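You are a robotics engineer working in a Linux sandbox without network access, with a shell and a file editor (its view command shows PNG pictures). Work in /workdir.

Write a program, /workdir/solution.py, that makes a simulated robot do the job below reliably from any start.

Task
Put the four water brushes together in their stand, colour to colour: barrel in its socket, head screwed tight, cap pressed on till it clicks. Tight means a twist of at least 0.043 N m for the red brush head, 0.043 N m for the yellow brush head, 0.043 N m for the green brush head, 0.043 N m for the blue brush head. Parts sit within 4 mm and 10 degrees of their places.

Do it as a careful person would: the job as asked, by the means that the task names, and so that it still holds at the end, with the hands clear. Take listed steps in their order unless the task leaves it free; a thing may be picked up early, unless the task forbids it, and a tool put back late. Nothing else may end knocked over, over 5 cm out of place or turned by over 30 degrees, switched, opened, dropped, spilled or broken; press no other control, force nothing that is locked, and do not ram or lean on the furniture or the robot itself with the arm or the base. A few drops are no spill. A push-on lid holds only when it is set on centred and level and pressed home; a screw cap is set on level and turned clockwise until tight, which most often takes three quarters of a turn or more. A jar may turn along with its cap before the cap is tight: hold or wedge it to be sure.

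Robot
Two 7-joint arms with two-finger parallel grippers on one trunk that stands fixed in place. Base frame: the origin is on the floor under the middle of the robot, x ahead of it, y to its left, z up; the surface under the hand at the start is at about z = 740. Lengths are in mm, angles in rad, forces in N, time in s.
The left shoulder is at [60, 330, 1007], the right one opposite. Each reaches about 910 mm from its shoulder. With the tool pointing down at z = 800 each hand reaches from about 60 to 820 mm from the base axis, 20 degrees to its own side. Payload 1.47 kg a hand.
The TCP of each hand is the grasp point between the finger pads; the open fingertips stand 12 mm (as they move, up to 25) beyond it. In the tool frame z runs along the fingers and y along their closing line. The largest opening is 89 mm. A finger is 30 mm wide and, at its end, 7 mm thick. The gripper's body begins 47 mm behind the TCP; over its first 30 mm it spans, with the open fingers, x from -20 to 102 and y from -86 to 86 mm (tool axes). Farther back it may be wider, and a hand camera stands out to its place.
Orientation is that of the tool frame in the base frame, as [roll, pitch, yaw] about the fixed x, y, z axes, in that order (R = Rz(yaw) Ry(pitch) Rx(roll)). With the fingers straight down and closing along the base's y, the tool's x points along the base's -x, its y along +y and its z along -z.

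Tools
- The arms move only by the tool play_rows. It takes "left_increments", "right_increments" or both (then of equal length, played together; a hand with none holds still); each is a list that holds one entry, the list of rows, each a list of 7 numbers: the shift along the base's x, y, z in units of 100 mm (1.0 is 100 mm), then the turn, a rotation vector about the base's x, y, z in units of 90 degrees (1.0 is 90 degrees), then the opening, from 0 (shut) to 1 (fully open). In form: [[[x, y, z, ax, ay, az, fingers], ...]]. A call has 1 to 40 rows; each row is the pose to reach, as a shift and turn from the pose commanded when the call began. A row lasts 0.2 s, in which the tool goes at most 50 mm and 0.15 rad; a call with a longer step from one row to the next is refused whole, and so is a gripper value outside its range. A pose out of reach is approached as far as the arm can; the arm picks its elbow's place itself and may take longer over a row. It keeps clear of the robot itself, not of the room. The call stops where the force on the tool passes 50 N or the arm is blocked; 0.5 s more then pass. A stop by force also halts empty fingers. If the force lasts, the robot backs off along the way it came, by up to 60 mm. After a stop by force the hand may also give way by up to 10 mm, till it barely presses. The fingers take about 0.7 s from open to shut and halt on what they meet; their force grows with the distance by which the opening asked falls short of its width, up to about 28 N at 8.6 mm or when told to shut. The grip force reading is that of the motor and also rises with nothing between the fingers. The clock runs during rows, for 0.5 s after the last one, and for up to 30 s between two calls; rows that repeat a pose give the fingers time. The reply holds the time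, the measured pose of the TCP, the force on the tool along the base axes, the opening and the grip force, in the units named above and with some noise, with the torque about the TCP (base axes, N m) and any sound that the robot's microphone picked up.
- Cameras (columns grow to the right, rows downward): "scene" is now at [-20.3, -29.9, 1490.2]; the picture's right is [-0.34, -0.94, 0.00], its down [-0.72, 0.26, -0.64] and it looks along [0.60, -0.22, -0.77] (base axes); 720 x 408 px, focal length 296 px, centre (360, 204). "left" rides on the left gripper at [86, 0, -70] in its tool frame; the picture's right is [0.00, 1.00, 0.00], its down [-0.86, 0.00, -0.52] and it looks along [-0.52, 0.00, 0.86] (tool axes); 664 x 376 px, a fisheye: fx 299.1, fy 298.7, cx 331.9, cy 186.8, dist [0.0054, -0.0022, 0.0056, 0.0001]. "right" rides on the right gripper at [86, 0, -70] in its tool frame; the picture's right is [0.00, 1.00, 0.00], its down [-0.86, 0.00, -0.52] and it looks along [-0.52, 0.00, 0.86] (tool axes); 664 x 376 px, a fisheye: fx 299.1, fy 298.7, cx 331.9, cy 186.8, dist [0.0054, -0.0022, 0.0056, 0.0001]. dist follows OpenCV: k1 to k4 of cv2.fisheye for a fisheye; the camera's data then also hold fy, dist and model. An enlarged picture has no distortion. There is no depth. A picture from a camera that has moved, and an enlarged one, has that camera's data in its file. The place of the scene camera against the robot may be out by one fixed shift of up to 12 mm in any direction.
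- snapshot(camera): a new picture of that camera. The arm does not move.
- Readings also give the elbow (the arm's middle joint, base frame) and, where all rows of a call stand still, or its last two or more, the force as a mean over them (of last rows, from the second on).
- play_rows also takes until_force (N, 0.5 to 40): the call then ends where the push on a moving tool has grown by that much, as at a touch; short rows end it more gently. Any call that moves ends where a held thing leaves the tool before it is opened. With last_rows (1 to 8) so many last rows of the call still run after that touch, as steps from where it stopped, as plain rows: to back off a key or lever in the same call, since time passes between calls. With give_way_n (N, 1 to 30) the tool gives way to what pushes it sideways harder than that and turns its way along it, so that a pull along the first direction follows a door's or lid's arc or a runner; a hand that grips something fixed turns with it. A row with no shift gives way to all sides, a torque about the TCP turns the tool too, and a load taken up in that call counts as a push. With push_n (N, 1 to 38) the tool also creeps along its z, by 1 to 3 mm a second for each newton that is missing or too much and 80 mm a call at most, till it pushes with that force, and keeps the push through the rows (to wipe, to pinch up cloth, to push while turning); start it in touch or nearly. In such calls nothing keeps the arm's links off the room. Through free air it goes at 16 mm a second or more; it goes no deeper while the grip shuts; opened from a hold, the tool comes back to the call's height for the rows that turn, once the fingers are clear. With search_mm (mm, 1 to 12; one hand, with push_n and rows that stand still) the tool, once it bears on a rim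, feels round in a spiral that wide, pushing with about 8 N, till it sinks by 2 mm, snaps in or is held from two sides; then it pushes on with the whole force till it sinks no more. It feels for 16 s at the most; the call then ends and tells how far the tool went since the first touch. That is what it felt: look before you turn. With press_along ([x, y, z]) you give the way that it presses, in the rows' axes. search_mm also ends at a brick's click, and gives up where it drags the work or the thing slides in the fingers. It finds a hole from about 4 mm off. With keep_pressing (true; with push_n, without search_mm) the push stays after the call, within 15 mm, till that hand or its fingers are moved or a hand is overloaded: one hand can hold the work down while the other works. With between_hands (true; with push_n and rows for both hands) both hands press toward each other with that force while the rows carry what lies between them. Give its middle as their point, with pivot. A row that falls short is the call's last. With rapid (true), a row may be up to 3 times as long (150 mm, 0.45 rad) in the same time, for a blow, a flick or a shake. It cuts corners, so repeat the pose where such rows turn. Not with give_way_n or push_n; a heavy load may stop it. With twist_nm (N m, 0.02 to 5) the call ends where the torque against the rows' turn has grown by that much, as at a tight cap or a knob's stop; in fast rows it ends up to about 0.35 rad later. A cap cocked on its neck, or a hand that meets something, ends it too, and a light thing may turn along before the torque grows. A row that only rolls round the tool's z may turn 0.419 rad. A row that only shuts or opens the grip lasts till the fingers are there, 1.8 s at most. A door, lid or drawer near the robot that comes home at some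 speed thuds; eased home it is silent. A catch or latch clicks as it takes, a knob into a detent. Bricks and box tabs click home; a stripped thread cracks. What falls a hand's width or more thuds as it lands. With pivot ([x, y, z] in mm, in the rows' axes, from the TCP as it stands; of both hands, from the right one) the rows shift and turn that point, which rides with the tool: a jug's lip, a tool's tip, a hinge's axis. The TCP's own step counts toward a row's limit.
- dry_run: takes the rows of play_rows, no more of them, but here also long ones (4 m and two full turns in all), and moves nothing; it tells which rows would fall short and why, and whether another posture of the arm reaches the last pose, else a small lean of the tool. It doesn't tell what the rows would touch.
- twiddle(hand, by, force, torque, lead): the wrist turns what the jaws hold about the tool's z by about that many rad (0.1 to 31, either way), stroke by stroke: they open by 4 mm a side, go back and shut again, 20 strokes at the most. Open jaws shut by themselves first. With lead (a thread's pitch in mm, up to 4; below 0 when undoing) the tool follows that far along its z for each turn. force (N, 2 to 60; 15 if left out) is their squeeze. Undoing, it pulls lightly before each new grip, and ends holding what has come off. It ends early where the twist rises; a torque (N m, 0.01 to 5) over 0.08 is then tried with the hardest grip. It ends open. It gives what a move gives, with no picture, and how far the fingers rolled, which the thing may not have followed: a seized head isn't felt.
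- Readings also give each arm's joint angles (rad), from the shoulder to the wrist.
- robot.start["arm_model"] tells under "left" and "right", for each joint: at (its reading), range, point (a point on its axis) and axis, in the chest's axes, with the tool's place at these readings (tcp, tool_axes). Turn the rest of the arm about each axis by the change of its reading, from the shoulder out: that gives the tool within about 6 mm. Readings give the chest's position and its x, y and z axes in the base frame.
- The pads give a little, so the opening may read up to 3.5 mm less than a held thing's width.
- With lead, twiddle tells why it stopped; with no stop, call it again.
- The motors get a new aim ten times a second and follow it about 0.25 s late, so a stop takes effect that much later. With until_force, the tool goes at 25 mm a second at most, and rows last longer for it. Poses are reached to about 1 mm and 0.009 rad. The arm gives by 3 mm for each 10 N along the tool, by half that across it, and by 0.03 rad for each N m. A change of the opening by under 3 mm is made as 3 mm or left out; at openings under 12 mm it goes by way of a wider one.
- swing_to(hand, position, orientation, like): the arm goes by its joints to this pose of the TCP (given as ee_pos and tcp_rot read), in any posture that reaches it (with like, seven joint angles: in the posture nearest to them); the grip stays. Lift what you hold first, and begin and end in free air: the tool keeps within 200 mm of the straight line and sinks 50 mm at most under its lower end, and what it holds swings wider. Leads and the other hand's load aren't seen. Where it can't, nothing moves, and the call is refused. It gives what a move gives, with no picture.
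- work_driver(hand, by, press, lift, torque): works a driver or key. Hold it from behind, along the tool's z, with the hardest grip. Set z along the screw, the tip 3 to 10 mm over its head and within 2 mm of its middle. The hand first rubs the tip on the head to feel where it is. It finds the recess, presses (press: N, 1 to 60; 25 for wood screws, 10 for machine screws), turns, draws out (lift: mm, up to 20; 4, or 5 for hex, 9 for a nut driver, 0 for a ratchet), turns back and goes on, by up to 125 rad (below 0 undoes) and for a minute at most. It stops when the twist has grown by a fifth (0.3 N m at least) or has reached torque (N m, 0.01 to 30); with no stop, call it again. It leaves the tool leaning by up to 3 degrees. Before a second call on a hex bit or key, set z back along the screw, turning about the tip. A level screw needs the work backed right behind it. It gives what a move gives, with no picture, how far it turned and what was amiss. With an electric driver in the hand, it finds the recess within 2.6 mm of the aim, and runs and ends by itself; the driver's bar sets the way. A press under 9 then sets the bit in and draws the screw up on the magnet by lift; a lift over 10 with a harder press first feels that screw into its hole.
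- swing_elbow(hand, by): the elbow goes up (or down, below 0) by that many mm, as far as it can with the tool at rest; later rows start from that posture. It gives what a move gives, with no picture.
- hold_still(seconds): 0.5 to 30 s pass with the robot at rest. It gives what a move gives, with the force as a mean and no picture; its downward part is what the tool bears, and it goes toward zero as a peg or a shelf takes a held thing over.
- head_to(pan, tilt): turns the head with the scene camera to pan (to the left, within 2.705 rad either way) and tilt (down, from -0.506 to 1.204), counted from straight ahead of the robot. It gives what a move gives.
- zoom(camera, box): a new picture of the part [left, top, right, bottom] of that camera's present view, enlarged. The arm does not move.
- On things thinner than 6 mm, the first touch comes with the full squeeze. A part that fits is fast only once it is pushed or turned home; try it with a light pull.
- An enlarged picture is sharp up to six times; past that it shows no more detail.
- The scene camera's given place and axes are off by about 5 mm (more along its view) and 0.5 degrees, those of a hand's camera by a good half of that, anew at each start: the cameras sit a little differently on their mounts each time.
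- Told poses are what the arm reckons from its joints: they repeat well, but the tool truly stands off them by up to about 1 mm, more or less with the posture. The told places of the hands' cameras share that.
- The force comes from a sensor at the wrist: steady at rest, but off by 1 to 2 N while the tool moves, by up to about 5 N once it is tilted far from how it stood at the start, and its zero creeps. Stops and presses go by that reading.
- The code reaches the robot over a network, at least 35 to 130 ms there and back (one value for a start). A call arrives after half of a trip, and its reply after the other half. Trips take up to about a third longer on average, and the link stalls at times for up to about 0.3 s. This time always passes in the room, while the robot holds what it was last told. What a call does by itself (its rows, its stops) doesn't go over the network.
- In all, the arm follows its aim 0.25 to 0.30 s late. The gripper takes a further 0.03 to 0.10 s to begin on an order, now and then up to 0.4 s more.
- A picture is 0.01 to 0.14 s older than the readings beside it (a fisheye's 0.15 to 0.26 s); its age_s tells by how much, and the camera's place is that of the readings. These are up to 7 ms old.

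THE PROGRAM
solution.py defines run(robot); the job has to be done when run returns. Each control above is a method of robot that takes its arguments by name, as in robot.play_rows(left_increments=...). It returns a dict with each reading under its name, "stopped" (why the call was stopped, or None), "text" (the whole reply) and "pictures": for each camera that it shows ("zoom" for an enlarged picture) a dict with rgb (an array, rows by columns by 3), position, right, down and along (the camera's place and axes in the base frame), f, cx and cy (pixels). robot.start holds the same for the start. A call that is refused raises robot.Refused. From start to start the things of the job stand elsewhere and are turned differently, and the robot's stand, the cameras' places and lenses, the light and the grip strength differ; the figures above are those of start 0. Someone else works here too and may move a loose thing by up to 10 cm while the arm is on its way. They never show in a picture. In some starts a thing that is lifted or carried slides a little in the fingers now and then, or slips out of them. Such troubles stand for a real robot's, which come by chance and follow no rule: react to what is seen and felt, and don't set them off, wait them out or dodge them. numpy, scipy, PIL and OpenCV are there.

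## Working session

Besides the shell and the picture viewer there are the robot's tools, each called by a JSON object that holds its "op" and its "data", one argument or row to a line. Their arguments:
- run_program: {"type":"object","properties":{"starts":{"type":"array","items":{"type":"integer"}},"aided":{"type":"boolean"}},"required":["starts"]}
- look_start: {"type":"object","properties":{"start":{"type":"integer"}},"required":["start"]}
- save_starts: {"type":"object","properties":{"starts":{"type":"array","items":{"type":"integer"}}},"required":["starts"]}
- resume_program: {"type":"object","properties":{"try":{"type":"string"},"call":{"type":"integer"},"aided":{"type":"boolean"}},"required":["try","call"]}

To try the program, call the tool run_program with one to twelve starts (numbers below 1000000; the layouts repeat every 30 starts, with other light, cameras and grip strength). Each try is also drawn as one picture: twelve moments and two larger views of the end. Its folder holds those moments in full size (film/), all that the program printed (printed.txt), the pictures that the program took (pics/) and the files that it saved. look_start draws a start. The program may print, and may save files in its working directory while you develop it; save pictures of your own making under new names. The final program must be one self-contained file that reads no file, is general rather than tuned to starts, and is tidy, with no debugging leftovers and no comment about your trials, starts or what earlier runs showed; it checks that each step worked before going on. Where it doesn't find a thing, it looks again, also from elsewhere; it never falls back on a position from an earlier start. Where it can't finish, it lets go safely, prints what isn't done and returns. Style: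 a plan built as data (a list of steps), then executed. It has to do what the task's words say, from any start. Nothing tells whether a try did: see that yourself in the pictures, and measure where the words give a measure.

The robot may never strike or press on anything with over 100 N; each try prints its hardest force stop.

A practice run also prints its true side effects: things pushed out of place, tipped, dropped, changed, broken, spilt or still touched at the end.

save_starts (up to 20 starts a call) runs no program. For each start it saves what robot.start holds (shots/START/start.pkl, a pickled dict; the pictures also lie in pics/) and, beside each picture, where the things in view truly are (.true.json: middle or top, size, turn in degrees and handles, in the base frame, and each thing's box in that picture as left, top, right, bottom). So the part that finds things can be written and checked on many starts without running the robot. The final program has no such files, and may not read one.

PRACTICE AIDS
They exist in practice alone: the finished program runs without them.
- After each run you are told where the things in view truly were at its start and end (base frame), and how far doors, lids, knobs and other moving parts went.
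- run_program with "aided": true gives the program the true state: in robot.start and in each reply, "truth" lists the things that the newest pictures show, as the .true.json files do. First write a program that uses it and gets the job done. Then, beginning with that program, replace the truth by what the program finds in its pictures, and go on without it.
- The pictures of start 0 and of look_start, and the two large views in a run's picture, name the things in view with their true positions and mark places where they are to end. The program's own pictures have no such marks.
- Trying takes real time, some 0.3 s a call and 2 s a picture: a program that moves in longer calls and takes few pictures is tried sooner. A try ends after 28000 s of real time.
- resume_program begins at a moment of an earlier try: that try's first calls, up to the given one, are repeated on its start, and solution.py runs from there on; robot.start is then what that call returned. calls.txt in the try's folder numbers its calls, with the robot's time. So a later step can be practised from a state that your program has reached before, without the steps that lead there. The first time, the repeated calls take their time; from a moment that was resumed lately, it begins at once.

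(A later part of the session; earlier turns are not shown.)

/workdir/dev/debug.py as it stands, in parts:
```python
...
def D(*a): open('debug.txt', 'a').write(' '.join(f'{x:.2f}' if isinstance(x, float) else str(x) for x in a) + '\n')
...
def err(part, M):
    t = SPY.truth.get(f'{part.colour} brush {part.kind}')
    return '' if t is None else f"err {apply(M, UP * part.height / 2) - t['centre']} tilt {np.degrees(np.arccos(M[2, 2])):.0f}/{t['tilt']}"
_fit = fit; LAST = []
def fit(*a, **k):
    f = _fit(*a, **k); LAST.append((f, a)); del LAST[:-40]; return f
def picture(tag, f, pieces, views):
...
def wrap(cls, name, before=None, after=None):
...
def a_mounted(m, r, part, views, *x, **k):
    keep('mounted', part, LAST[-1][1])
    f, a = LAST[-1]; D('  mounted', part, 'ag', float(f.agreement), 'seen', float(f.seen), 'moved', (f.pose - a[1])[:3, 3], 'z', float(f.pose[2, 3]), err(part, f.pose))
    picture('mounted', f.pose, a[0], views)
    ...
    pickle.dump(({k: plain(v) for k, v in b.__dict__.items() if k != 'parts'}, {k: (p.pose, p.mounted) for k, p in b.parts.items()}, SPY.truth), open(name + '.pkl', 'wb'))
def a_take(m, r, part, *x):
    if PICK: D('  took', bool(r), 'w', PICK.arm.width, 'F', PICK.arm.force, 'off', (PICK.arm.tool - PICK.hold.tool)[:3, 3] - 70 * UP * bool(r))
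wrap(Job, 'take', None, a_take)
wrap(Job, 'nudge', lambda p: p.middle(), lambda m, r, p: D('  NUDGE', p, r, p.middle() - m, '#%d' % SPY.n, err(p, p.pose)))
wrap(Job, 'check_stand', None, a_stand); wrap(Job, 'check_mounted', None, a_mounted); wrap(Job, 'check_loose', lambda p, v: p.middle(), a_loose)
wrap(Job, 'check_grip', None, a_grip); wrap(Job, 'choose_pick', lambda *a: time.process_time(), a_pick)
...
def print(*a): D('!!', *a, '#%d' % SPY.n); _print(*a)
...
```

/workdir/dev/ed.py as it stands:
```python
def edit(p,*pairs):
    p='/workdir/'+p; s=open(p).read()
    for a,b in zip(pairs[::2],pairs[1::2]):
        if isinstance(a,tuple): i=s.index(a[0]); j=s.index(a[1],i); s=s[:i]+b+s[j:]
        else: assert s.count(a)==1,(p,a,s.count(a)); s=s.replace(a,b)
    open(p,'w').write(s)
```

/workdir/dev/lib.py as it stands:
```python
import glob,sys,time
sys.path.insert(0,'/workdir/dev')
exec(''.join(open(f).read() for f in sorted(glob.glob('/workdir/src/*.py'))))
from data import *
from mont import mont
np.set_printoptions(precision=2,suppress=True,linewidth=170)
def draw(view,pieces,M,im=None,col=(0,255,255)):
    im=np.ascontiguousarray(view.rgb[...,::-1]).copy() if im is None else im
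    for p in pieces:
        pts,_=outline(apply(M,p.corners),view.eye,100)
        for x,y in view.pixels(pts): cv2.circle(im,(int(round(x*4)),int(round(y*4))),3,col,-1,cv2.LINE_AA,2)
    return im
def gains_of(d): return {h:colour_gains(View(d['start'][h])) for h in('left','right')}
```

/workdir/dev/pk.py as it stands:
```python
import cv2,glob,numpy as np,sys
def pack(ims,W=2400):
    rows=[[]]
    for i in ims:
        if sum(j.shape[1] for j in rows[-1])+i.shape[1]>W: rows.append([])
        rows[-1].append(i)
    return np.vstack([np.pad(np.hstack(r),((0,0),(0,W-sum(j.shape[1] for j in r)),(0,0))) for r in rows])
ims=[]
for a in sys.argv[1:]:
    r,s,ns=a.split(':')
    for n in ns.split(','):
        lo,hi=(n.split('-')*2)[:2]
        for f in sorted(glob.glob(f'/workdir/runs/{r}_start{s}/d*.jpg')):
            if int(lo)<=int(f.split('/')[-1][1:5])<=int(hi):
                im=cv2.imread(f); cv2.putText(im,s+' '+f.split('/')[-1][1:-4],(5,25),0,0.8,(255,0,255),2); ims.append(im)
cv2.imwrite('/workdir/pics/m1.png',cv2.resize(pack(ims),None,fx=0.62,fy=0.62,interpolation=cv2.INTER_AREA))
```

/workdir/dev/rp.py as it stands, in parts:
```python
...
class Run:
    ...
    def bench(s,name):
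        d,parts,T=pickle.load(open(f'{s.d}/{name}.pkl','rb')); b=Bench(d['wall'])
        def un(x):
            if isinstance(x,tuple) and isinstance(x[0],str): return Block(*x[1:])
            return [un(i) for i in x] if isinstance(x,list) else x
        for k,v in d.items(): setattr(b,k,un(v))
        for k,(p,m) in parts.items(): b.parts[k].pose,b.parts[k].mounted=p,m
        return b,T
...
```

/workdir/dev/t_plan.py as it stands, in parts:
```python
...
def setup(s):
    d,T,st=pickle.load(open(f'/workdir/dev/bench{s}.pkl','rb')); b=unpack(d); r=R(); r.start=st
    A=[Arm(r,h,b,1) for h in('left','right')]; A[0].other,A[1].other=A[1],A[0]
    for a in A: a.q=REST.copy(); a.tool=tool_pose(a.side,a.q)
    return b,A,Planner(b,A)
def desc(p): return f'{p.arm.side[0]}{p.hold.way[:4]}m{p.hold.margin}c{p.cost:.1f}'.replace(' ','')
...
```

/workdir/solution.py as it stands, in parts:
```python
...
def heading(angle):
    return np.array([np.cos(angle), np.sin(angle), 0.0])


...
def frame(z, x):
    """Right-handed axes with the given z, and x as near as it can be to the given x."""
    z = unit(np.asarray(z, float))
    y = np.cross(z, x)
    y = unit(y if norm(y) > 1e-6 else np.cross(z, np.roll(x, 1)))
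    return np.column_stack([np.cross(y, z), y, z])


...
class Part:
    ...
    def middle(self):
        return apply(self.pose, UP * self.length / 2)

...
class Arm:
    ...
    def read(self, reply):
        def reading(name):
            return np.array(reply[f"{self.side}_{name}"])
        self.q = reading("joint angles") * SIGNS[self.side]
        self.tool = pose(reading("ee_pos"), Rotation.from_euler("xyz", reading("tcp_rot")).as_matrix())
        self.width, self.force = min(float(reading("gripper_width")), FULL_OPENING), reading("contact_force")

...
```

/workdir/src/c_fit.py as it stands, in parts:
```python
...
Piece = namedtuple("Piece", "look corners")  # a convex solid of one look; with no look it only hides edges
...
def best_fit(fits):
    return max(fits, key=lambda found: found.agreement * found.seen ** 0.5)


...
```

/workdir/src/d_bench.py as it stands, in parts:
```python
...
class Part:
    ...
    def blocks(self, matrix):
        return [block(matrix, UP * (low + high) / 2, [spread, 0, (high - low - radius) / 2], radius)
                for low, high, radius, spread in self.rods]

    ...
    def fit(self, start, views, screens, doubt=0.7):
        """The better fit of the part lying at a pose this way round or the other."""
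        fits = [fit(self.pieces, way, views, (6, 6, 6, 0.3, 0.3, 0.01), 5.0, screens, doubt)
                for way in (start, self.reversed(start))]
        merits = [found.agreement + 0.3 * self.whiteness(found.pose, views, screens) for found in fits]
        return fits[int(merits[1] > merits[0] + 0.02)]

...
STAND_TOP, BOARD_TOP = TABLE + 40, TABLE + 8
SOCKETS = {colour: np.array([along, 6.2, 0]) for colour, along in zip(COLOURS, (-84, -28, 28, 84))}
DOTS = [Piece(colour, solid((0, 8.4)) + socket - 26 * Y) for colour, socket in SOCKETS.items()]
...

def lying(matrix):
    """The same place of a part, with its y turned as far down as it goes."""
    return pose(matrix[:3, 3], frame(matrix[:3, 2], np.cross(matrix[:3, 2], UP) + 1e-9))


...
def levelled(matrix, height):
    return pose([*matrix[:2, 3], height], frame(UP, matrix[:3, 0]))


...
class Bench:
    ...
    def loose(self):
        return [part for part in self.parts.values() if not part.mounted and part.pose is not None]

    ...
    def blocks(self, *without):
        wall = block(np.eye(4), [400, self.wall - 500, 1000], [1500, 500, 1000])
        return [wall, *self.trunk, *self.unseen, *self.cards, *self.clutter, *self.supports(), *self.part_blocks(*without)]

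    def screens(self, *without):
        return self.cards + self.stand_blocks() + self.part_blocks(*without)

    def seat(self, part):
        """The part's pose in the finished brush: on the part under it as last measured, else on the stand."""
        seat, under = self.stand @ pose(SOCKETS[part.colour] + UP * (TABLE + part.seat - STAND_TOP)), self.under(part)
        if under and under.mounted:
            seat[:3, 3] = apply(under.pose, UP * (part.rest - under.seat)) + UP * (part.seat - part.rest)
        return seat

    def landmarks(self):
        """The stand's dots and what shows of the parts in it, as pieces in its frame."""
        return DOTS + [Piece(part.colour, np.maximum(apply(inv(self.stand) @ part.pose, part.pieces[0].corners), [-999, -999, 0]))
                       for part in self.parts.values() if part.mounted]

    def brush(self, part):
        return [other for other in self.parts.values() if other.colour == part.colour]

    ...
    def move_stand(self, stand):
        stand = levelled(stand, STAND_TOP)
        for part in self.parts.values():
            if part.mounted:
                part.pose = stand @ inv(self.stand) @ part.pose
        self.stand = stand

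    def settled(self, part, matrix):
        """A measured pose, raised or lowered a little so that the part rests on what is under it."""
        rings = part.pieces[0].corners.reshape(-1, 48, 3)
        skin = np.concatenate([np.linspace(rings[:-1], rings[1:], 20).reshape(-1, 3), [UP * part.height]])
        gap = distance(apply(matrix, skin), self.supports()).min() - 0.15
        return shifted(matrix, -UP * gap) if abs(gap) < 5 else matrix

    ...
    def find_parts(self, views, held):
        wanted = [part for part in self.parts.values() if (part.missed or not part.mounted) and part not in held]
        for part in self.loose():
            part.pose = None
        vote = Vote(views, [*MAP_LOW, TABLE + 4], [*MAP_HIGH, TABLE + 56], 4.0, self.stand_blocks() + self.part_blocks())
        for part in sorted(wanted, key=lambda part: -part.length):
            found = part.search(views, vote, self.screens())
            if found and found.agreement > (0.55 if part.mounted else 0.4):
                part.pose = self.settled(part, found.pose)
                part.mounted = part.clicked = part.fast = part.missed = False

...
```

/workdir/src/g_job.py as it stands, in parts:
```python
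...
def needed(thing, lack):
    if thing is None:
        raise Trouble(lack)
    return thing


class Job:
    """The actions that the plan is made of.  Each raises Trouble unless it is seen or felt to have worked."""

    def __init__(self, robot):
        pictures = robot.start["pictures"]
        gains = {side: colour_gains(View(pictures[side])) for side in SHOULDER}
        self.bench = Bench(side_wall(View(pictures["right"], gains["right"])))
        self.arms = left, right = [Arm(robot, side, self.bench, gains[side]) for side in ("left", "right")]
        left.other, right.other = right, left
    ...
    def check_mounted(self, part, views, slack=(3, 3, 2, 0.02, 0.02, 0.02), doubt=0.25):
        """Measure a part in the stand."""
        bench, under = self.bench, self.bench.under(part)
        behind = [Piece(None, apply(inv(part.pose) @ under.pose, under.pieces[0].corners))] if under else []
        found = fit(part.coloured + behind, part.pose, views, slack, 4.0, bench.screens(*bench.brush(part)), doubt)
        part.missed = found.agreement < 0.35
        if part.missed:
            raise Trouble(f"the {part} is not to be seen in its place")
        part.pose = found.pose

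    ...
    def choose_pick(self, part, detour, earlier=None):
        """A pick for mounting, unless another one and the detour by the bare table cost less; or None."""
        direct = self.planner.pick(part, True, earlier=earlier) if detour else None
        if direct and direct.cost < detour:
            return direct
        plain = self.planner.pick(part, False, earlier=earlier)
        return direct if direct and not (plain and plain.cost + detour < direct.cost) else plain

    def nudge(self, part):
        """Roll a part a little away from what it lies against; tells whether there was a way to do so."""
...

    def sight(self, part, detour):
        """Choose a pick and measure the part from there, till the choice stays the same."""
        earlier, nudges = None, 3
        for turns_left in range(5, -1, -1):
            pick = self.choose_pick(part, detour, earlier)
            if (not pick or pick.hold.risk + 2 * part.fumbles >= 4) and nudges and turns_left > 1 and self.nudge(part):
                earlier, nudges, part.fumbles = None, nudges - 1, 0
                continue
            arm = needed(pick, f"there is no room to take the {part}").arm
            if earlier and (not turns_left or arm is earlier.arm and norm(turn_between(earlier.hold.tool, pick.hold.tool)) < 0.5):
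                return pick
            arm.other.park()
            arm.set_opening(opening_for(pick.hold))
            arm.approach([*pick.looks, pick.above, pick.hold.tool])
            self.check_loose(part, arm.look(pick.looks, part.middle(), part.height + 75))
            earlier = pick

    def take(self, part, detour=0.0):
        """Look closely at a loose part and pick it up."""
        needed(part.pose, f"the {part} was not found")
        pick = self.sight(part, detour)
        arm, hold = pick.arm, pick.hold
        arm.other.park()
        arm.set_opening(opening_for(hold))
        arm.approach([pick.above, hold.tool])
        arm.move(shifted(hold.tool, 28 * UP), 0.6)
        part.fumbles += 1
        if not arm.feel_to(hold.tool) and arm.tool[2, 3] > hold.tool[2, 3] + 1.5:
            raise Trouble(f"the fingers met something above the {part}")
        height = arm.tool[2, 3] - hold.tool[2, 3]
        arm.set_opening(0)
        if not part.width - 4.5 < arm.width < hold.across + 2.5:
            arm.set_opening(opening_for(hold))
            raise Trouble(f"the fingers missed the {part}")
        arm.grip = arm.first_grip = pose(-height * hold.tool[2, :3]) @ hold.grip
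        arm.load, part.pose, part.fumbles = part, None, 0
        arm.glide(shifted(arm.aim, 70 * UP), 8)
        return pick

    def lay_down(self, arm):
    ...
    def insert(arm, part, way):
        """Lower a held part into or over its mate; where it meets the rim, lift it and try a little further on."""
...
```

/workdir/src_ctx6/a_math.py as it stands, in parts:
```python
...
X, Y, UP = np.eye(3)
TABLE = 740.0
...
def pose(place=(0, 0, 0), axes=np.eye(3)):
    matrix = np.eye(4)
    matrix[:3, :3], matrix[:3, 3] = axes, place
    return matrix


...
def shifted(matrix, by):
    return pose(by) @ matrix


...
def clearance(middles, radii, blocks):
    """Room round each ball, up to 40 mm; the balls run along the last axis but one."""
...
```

View /workdir/pics/m1.png

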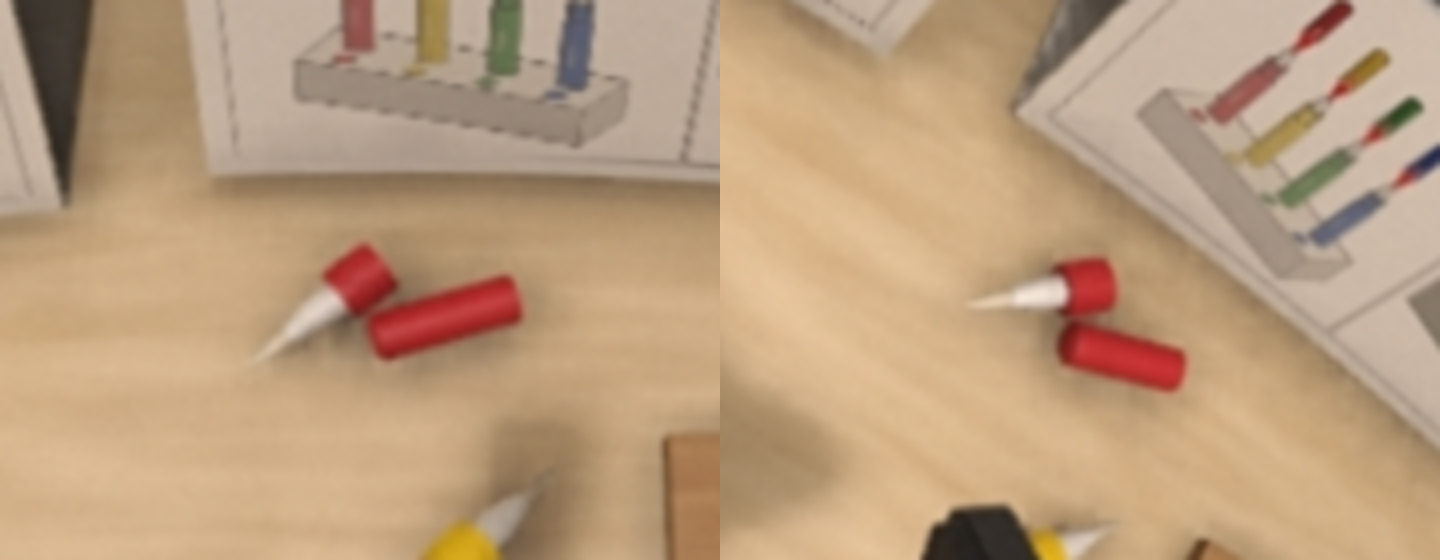

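```bash
cd /workdir && grep -h '^!!' runs/036_start*/debug.txt | sed 's/#.*//; s/red\|green\|blue\|yellow/C/g' | sort | uniq -c | sort -rn; grep -n '^!!' runs/036_start*/debug.txt | grep -v "would not\|no room\|All four" | cut -c1-170
```

```text
     14 !! stand the C barrel: the C barrel would not go on 
     10 !! All four brushes are assembled. 
      9 !! set on the C head: there is no room to take the C head 
      3 !! set on the C head: the C head slipped out of the fingers 
      2 !! stand the C barrel: the stand is not where it was 
      2 !! stand the C barrel: the fingers missed the C barrel 
      1 !! stand the C barrel: the C barrel slipped out of the fingers 
      1 !! stand the C barrel: the C barrel is not to be seen in its place 
      1 !! set on the C head: the fingers missed the C head 
      1 !! set on the C head: the C barrel is not to be seen in its place 
      1 !! set on the C cap: there is no room to take the C cap 
      1 !! set on the C cap: the fingers missed the C cap 
      1 !! set on the C cap: the C cap slipped out of the fingers 
      1 !! screw the C head tight: the C head is not to be seen in its place 
      1 !! Not done: stand the C barrel; set on the C head; screw the C head tight; set on the C cap; press the C cap home 
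      1 !! Not done: set on the C head; screw the C head tight; set on the C cap; press the C cap home 
runs/036_start17/debug.txt:218:!! stand the blue barrel: the stand is not where it was #948
runs/036_start17/debug.txt:274:!! stand the blue barrel: the stand is not where it was #1410
runs/036_start17/debug.txt:293:!! Not done: stand the blue barrel; set on the blue head; screw the blue head tight; set on the blue cap; press the blue cap home #1566
runs/036_start19/debug.txt:26:!! stand the yellow barrel: the fingers missed the yellow barrel #95
runs/036_start21/debug.txt:100:!! stand the blue barrel: the blue barrel is not to be seen in its place #618
runs/036_start21/debug.txt:146:!! set on the red head: the red head slipped out of the fingers #885
runs/036_start21/debug.txt:246:!! set on the red cap: the red cap slipped out of the fingers #1218
runs/036_start23/debug.txt:76:!! set on the red head: the fingers missed the red head #331
runs/036_start23/debug.txt:91:!! set on the red head: the red barrel is not to be seen in its place #399
runs/036_start25/debug.txt:136:!! screw the blue head tight: the blue head is not to be seen in its place #455
runs/036_start25/debug.txt:236:!! Not done: set on the red head; screw the red head tight; set on the red cap; press the red cap home #788
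runs/036_start26/debug.txt:50:!! stand the blue barrel: the fingers missed the blue barrel #157
runs/036_start8/debug.txt:45:!! stand the green barrel: the green barrel slipped out of the fingers #134
runs/036_start8/debug.txt:105:!! set on the red head: the red head slipped out of the fingers #415
runs/036_start8/debug.txt:156:!! set on the green head: the green head slipped out of the fingers #591
runs/036_start8/debug.txt:257:!! set on the green cap: the fingers missed the green cap #922
```

```bash
cd /workdir && for s in 19 26 23 8; do echo == $s; grep -B4 -A7 "fingers missed" runs/036_start$s/debug.txt | cut -c1-170; done
```

```text
== 19
  pick yellow barrel left (35, 0, 0, 0, 0) m4.5 cost 1.5 M cpu 0.31
  loose yellow barrel ag 0.93 rev 0.82 white 0.50 -0.13 moved [-0.1 -0.6  0.1] err [ 0.4 -0.1 -0. ] tilt 90/90
  pick yellow barrel left (35, 0, 0, 0, 0) m4.5 cost 1.5 M cpu 0.25
  took False w 31.80 F [ 0.2 -0.6  0.3] off [ 0.3 -0.1 -0.3]
!! stand the yellow barrel: the fingers missed the yellow barrel #95
 survey #96
  missing [] [(array([ 1. ,  3.1, -0.9]), True), (array([ 0.7, -1.6,  6.7]), True)]
  pick yellow barrel left (45, 0, 0, 0, 0) m4.5 cost 1.1 M cpu 0.64
  loose yellow barrel ag 0.94 rev 0.82 white 0.60 0.00 moved [-0.8 -1.4 -0.5] err [-0.1 -0.5  0.2] tilt 90/90
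  pick yellow barrel left (45, 0, 0, 0, 0) m4.5 cost 1.8 M cpu 0.16
  took True w 20.00 F [ 0.1 -0.5  0.6] off [ 0.2 -0.1 -0.3]
  stand ag 0.89 seen 0.79 moved [ 0.6 -1.1 -0.4] err [ 0.1 -0.3]
== 26
  pick blue barrel left (35, 0, 0, 0, 0) m4.5 cost 1.5 M cpu 0.32
  loose blue barrel ag 0.87 rev 0.80 white 0.60 -0.13 moved [-1.4  0.5  0.5] err [ 0.1 -1.1  0.5] tilt 89/90
  pick blue barrel left (35, 0, 0, 0, 0) m4.5 cost 0.9 M cpu 0.27
  took False w 31.90 F [0.2 0.7 0.4] off [-0.2  0.3  0.2]
!! stand the blue barrel: the fingers missed the blue barrel #157
 survey #158
  missing [] [(array([-2.3,  1.3,  6. ]), True), (array([ 1.3, -1.4, -2.1]), True)]
  pick blue barrel left (35, 0, 0, 0, 0) m4.5 cost 2.0 M cpu 0.54
  loose blue barrel ag 0.88 rev 0.82 white 0.60 -0.13 moved [-2.5 -0.5 -0.2] err [-0.8 -1.4  0.5] tilt 89/90
  pick blue barrel left (35, 0, 0, 0, 0) m4.5 cost 1.9 M cpu 0.52
  took True w 19.90 F [-0.1  0.6 -0.5] off [ 0.2  0.1 -0.4]
  stand ag 0.83 seen 0.88 moved [-0.5  0.4  0.1] err [-0.3  1.2]
== 23
  pick red head right (38, 0, 0, 0, 0) m4.5 cost 1.2 M cpu 0.38
  loose red head ag 0.82 rev 0.47 white 0.60 -0.40 moved [ 0.5  0.4 -0. ] err [-0.2  0.7  0.3] tilt 93/93
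  pick red head right (38, 0, 0, 0, 0) m4.5 cost 1.1 M cpu 0.38
  took False w 28.90 F [-0.3  0.2  0.2] off [-0.4 -0.2 -0.6]
!! set on the red head: the fingers missed the red head #331
 survey #332
  missing [] [(array([-2. ,  0.5, -4.9]), True), (array([-2.7, -1.2, -1. ]), True)]
  pick red head right (38, 0, 0, 0, 0) m4.5 cost 1.8 M cpu 0.74
  loose red head ag 0.80 rev 0.48 white 0.60 -0.40 moved [-0.1  0.   0.9] err [0.4 0.6 0.5] tilt 102/103
  pick red head right (25, 0, 0, 0, 0) m4.5 cost 0.7  cpu 1.14
  took True w 16.70 F [-0.4  0.  -0.4] off [-0.4  0.1 -1. ]
  lay down red head #367
== 8
  pick green cap right (25, 0, 0, 0, 0) m4.5 cost 1.1 M cpu 0.81
  loose green cap ag 0.92 rev 0.86 white 0.00 0.00 moved [ 0.5 -0.9  0.2] err [-1.2 -0.9  0.9] tilt 89/90
  pick green cap right (25, 0, 0, 0, 0) m4.5 cost 1.2 M cpu 0.85
  took False w 26.80 F [-0.2  0.9  0.2] off [ 0.3 -0.2 -0.3]
!! set on the green cap: the fingers missed the green cap #922
 survey #923
  missing [] [(array([ 0.4, -2.2,  8.3]), True), (array([-1.5, -0.7,  1.1]), True)]
  pick green cap right (25, 0, 0, 0, 0) m4.5 cost 3.0 M cpu 1.23
  loose green cap ag 0.96 rev 0.88 white 0.00 0.00 moved [-2.4  1.3 -0.4] err [-1.9  1.2 -0.5] tilt 90/90
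  pick green cap right (0, 1, 0, 0, 0) m4.5 cost 2.5  cpu 0.97
  took True w 14.40 F [ 0.1  0.7 -0.6] off [-0.5 -0.2 -0.4]
  lay down green cap #955
```

```bash
cd /workdir && python3 - <<'EOF'
import sys; sys.path.insert(0,'dev')
from rp import *
for s,n in ((19,95),(26,157),(23,331),(8,922)):
    R=Run('036',s); ns=sorted(R.files); a=[k for k in ns if k<n][-1]; 
    import json
    def T(k):
        f=R.files[k][:-4]+'.true.json'
        return f if os.path.exists(f) else None
    print(s,a,R.files[a],T(a))
EOF
ls runs/036_start19 | grep -v '^d0'; head -30 runs/036_start19/printed.txt; python3 dev/pk.py 036:19:85-130 036:26:145-192 036:23:320-365 036:8:910-955
```

```text
19 89 /workdir/runs/036_start19/pics/110_zoom.png None
26 151 /workdir/runs/036_start26/pics/179_zoom.png None
23 323 /workdir/runs/036_start23/pics/364_zoom.png None
8 916 /workdir/runs/036_start8/pics/980_zoom.png None
b0462.pkl
b0512.pkl
b0519.pkl
b0611.pkl
calls.txt
data.pkl
debug.txt
film
film.png
pics
printed.txt
solution.py
stand the yellow barrel: the fingers missed the yellow barrel
All four brushes are assembled.
```

View /workdir/pics/m1.png

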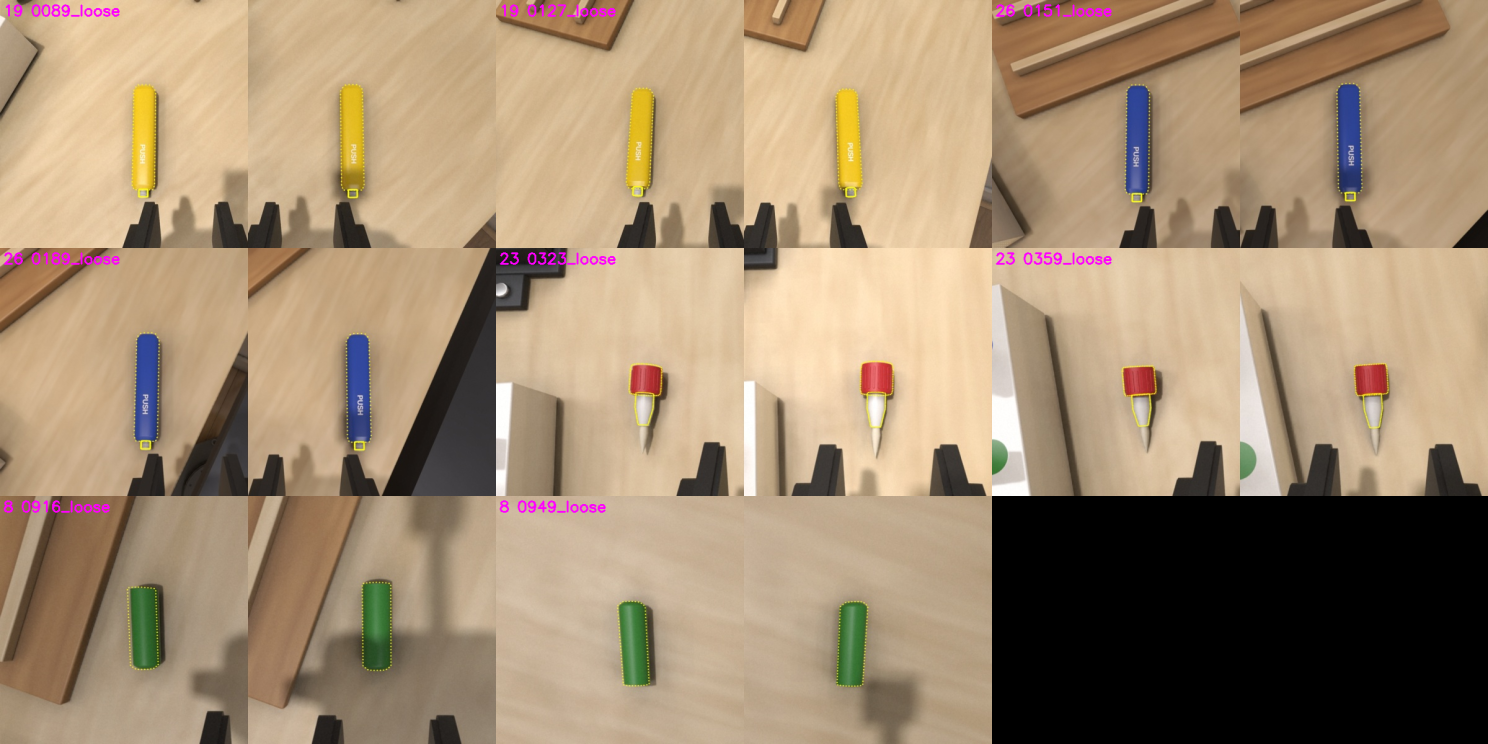

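```bash
cd /workdir && sed -n 84,91p runs/036_start23/debug.txt | cut -c1-160; sed -n 128,140p runs/036_start25/debug.txt | cut -c1-160;  sed -n 213,218p runs/036_start17/debug.txt | cut -c1-160; sed -n 94,104p runs/036_start21/debug.txt | cut -c1-160; python3 dev/pk.py 036:23:392-399 036:25:445-455 036:17:948,1410 036:21:618
```

```text
  pick red head left (45, 0, 0, 0, 0) m4.5 cost 1.1 M cpu 1.32
  loose red head ag 0.90 rev 0.38 white 0.60 -0.40 moved [-1.1  1.3  0.3] err [0.3 0.2 0.3] tilt 93/93
  pick red head left (45, 0, 0, 0, 0) m4.5 cost 1.8 M cpu 2.10
  took True w 16.70 F [ 0.3 -0.5 -0.3] off [-0.  -0.1  0.2]
  stand ag 0.74 seen 0.77 moved [-1.3 -4.4 -0.7] err [-1.  -3.6]
  grip ag 0.54 0.47 base moved [ 0.  -0.   1.3] turn [-0. -0. -0.] err [ 0.1 -0.2  1.1] tilt 0/1
  mounted red barrel ag 0.03 seen 0.55 moved [1.  1.  0.7] z 747.01 err [-1.4 -3.5 -0.5] tilt 0/0
!! set on the red head: the red barrel is not to be seen in its place #399
   feel stop [558.1  70.6 868.4] [-0.7  0.   0.7]
   feel stop [554.9  72.4 868.6] [-0.5 -0.2  0.9]
   feel free [558.4  69.3 864.8] [-0.4 -0.1  0.7]
  insert right angle 180 cost 0.00 back/side/up [-3.1  0.1  2. ] F [-0.4 -0.1  0.7] w 16.80
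  mounted blue head ag 0.93 seen 0.86 moved [0.  0.3 1.4] z 848.04 err [-0.4 -0.6  0.5] tilt 0/0
screw the blue head tight #451 t 869.80
  stand ag 0.48 seen 0.72 moved [-2.7  2.8 -0.4] err [ 2.1 -2.5]
  mounted blue head ag 0.25 seen 0.53 moved [0.7 0.1 0. ] z 848.05 err [-4.6  3.1  0.5] tilt 0/0
!! screw the blue head tight: the blue head is not to be seen in its place #455
 survey #455
  missing [] [(array([0.1, 0.6, 4.5]), True), (array([-1.2,  1.6,  5.5]), True)]
  stand ag 0.41 seen 0.65 moved [ 1.8 -0.8 -0.1] err [ 0.6 -2.5]
  mounted blue head ag 0.78 seen 0.69 moved [ 5.2 -3.9  0. ] z 848.06 err [-1.5 -1.1  0.6] tilt 0/0
  pick blue barrel left (35, 0, 0, 0, 0) m4.5 cost 3.4 M cpu 0.44
  took True w 20.00 F [ 1.7  0.7 -0.9] off [ 0.1  0.2 -0.5]
  stand ag 0.65 seen 0.60 moved [ 3.4 -0.4 -0.4] err [3. 1.]
  grip ag 0.74 0.89 base moved [-0.6  6.7 -0. ] turn [ 6.4  0.3 -0. ] err [ 0.8  0.1 -0.4] tilt 6/0
  stand ag 0.33 seen 0.30 moved [-1.7  2.8 -0.3] err [1.4 3.8]
!! stand the blue barrel: the stand is not where it was #948
  grip ag 0.16 0.63 base moved [ 0.2 23.8  1.6] turn [26.4 -0.1 -0.1] err [-9.6  0.2 -4.4] tilt 26/11
  stand ag 0.80 seen 0.44 moved [ 2.6 -0.6 -0.2] err [1.5 0.4]
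  grip ag 0.53 0.64 base moved [ 0.3  0.1 -0.6] turn [ 0.1 -0.3 -0. ] err [-10.7   1.   -0.4] tilt 0/16
  stand ag 0.59 seen 0.43 moved [-1.2 -0.2  0.5] err [0.3 0.2]
  insert left angle 0 cost 0.10 back/side/up [12.4  0.3  3.9] F [-1.6  0.6  5. ] w 20.00
  mounted blue barrel ag 0.16 seen 0.63 moved [ 0.  -0.8  1.9] z 749.94 err [21.5 -0.9 14.4] tilt 1/90
!! stand the blue barrel: the blue barrel is not to be seen in its place #618
 survey #618
  missing [] [(array([ 1.9, -0.8,  3.4]), True), (array([-0.1, -2.3,  0.8]), True)]
  pick blue barrel left (25, 1, 0, 0, 0) m4.5 cost 0.8  cpu 0.25
  loose blue barrel ag 0.91 rev 0.80 white 0.60 -0.38 moved [-0.7 -2.9 -0.1] err [-1.1 -0.4  0.1] tilt 90/90
```

View /workdir/pics/m1.png

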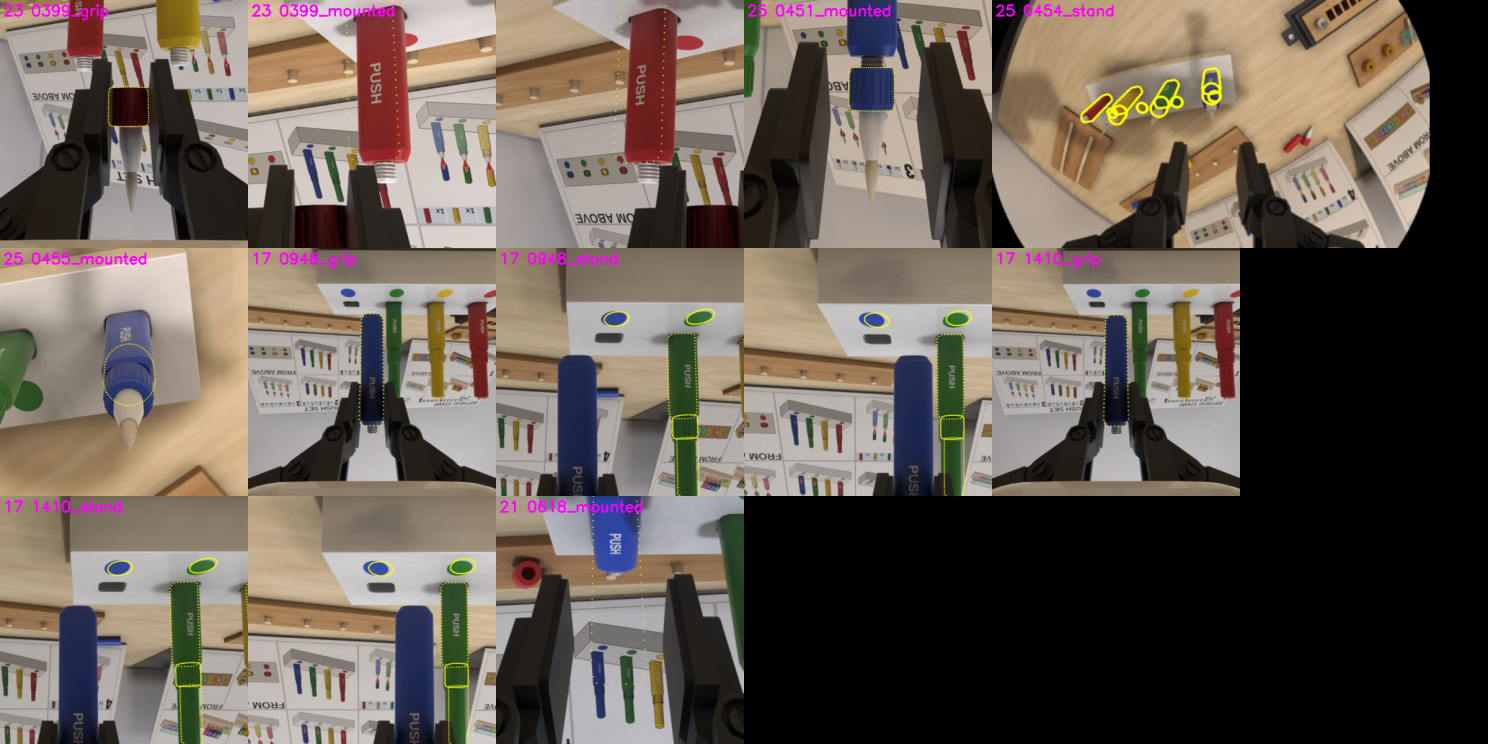

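```bash
cd /workdir/dev && python3 - <<'EOF'
from ed import edit
edit('src/d_bench.py',
('    def seat(self, part):','        if under and under.mounted:'),
'''    def seat(self, part):
        """The part's pose in the finished brush: on the part under it as last measured, else on the stand."""
        seat, under = self.stand @ pose(over_socket(part, TABLE + part.seat)), self.under(part)
''',
('        return DOTS + [Piece(part.colour, np.maximum(','    def brush('),
'''        return DOTS + [Piece(part.colour, np.maximum(part.pieces[0].corners + over_socket(part, part.pose[2, 3]), [-999, -999, 0]))
                       for part in self.parts.values() if part.mounted]

''',
('        stand = levelled(stand, STAND_TOP)\n','    def settled('),
'''        self.stand = levelled(stand, STAND_TOP)
        for part in self.parts.values():
            if part.mounted:
                part.pose = self.stand @ pose(over_socket(part, part.pose[2, 3]))

''',
'''def lying(matrix):''','''def over_socket(part, height):
    """The point of the stand's frame at a height in line with a part's socket."""
    return SOCKETS[part.colour] + UP * (height - STAND_TOP)


def lying(matrix):''')
edit('src/g_job.py',
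('        found = fit(part.coloured + behind, part.pose','        part.missed ='),
'''
        def measure(start):
            return fit(part.coloured + behind, start, views, slack, 4.0, bench.screens(*bench.brush(part)), doubt)

        found = measure(part.pose)
        if found.agreement < 0.5:
            found = best_fit([found] + [measure(shifted(part.pose, 4.5 * way)) for way in (X, Y, -X, -Y)])
''',
('    def sight(self, part, detour):','            arm = needed(pick'),
'''    def lay_aside(self, part):
        """Take away a loose part that lies close to this one; tells whether there was one that is easy to take."""
        balls = part.balls(part.pose)
        gaps = {other: clearance(balls[:, :3], balls[:, 3], other.blocks(other.pose)).min() for other in self.bench.loose()}
        for other in sorted(gaps, key=gaps.get):
            pick = other is not part and gaps[other] < 22 and self.planner.pick(other, False)
            if pick and not awkward(other, pick):
                self.lay_down(self.take(other, helps=0).arm)
                return True
        return False

    def sight(self, part, detour, helps):
        """Choose a pick and measure the part from there, till the choice stays the same; free it first if need be."""
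        earlier = None
        for turns_left in range(helps + 2, -1, -1):
            pick = self.choose_pick(part, detour, earlier)
            if helps and turns_left > 1 and (not pick or awkward(part, pick)) and (self.lay_aside(part) or self.nudge(part)):
                earlier, helps, part.fumbles = None, helps - 1, 0
                continue
''',
'def take(self, part, detour=0.0):','def take(self, part, detour=0.0, helps=3):',
'pick = self.sight(part, detour)','pick = self.sight(part, detour, helps)',
'''class Job:''','''def awkward(part, pick):
    return pick.hold.risk + 2 * part.fumbles >= 4


class Job:''')
edit('dev/debug.py',
"def a_take(m, r, part, *x):","def a_take(m, r, part, *x, **k):",
"wrap(Job, 'take', None, a_take)","wrap(Job, 'take', None, a_take); wrap(Job, 'lay_aside', None, lambda m, r, p: D('  ASIDE for', p, r))",
"    f, a = LAST[-1]; D('  mounted', part,","    f, a = next((x for x in LAST[::-1] if x[0].pose is part.pose), LAST[-1]); D('  mounted', part, 'RETRY' * (len(LAST) > 1 and LAST[-2][1][2] is views and len(LAST[-2][1][0]) == len(a[0]) and LAST[-2][1][3] == a[3] and not np.allclose(LAST[-2][1][1], LAST[-1][1][1], atol=4)),")
EOF
cat t_b2.py t_plan.py
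```

```text
# benches for the offline planner from the first survey of each run
from t_sv import *
from t_map import pack,report
from multiprocessing import Pool
import json
def one(d):
    r,a=os.path.basename(d).split('_start'); R=Run(r,a); V=survey_views(R,0); s=int(a)%30
    b=Bench(side_wall(View(pic(d+'/pics/000_right.png'),R.gains['right']))); b.map(V); T={}
    for f in glob.glob(f'/workdir/shots/{s}/pics/*.true.json'):
        t=json.load(open(f)); T.update({x['name']:x for x in (t if isinstance(t,list) else t['things'])})
    try: report(s,b,T)
    except Exception as e: print(s,repr(e))
    pickle.dump((pack(b),T,pickle.load(open(f'/workdir/shots/{s}/start.pkl','rb'))),open(f'/workdir/dev/bench{s}.pkl','wb'))
cv2.setNumThreads(1); Pool(2).map(one,[d for a in sys.argv[1:] for d in sorted(glob.glob(f'/workdir/runs/{a}'))],1)
from t_map import *
class R: 
    Refused=Exception
def setup(s):
    d,T,st=pickle.load(open(f'/workdir/dev/bench{s}.pkl','rb')); b=unpack(d); r=R(); r.start=st
    A=[Arm(r,h,b,1) for h in('left','right')]; A[0].other,A[1].other=A[1],A[0]
    for a in A: a.q=REST.copy(); a.tool=tool_pose(a.side,a.q)
    return b,A,Planner(b,A)
def desc(p): return f'{p.arm.side[0]}{p.hold.way[:4]}m{p.hold.margin}c{p.cost:.1f}'.replace(' ','')
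def sim(s):
    b,A,P=setup(s); out=[]; t0=time.time(); J=Job.__new__(Job); J.planner=P
    def stage(p,k,why):
        k.arm.first_grip=k.arm.grip=k.hold.grip; k.arm.width=k.hold.across if len(k.hold.way)==2 else p.width
        pl=P.resting_place(k.arm,p)
        out.append(f'{p}: {why} {desc(k)}'+('' if pl is not None else ' NO PLACE'))
        if pl is not None: p.pose=pl
    br=[o for p in b.parts.values() for o in p.blocks(b.seat(p))]
    for p in b.loose():
        if distance(p.middle(),b.stand_blocks(),150)<150 and not P.pick(p,False,extra=br): stage(p,J.choose_pick(p,0),'room')
    for p in b.parts.values():
        try:
            for detour in (3.5,8,99) if p.pose is not None else ():
                k=J.choose_pick(p,detour)
                for _ in range(3):
                    if k and k.hold.risk<4: break
                    n=P.nudge(p); out.append(f'{p}: nudge {bool(n)} ({k and desc(k)})')
                    if not n: break
                    p.pose=b.settled(p,shifted(p.pose,(n[1][2]-n[1][1])[:3,3]/2)); k=J.choose_pick(p,detour)
                needed(k,f'no room {p}')
                if k.for_mounting: break
                stage(p,k,'st')
            if k.cost>4: out.append(f'{p} {desc(k)}')
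        except Trouble as t: out.append(str(t).upper())
        p.pose=b.seat(p); p.mounted=True
        if p.kind!='barrel':
            br=[o for o in b.parts.values() if o.colour==p.colour]
            o=P.overhead(np.r_[p.middle()[:2],TABLE+(134 if p.kind=='head' else 187)],34 if p.kind=='head' else 4,2.8*(p.kind=='head'),br)
            if not o: out.append(f'{p}: NO OVERHEAD')
    print(s,'t%.0f'%(time.time()-t0),' | '.join(out).replace('barrel','b').replace('yellow','y').replace('green','g').replace('blue','bl'),flush=True)
if __name__=='__main__':
    from multiprocessing import Pool
    Pool(2).map(sim,[int(a) for a in sys.argv[1:]],1)
```

```bash
cd /workdir/dev && python3 - <<'EOF'
from ed import edit
edit('dev/debug.py',
("    f, a = next((x for x in LAST[::-1] if x[0].pose is part.pose)"," 'ag', float(f.agreement), 'seen', float(f.seen), 'moved', (f.pose - a[1])[:3, 3], 'z'"),
"    f, a = next((x for x in LAST[::-1] if x[0].pose is part.pose), LAST[-1]); D('  mounted', part,",
"'z', float(f.pose[2, 3]), err(part, f.pose))","'z', float(f.pose[2, 3]), err(part, f.pose), 'RETRY' * (NFIT[0] - m > 1))",
"f = _fit(*a, **k); LAST","f = _fit(*a, **k); NFIT[0] += 1; LAST","_fit = fit; LAST = []","_fit = fit; LAST = []; NFIT = [0]",
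"wrap(Job, 'check_mounted', None, a_mounted)","wrap(Job, 'check_mounted', lambda *a, **k: NFIT[0], a_mounted)")
EOF
cat > t_mc.py <<'EOF'
from t_plan import *
def sim(s):
    b,A,P=setup(s); J=Job.__new__(Job); J.planner=P; rng=np.random.default_rng(s); out=[]
    for p in b.parts.values():
        if p.pose is None: continue
        home=p.middle()
        for _ in range(30):
            at=home+heading(rng.uniform(0,6.3))*rng.uniform(40,100); at[2]=TABLE+min(p.width/2,8)
            M=b.settled(p,lying(pose(at,frame(heading(rng.uniform(0,6.3)),UP)))@pose(-UP*p.length/2)); B=p.balls(M)
            if at[0]>330 and clearance(B[:,:3],B[:,3],[o for o in b.blocks(p) if o is not b.table]).min()>8: break
        else: M=None
        if M is not None:
            p.pose=M; k=P.pick(p,False)
            out.append(None if k and k.hold.risk<4 else f'{p} at {at[:2].round()} {k and desc(k)} nudge {bool(P.nudge(p))}')
            if out[-1]: pickle.dump(pack(b),open(f'mc_{s}_{p.colour}_{p.kind}.pkl','wb'))
        p.pose=b.seat(p); p.mounted=True
    print(s,len(out),[o for o in out if o],flush=True)
if __name__=='__main__':
    for a in sys.argv[1:]: sim(int(a))
EOF
cd .. && cat src/*.py dev/debug.py > solution.py && python3 -c "import ast;ast.parse(open('solution.py').read())" && cd dev && (export OMP_NUM_THREADS=1; nohup sh -c "python3 t_b2.py '036_start1[789]' '036_start2?' > b2.log 2>&1; nice python3 t_mc.py $(seq -s ' ' 0 26) > mc.log 2>&1" >/dev/null 2>&1 &)
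```

```text
(no output)
```

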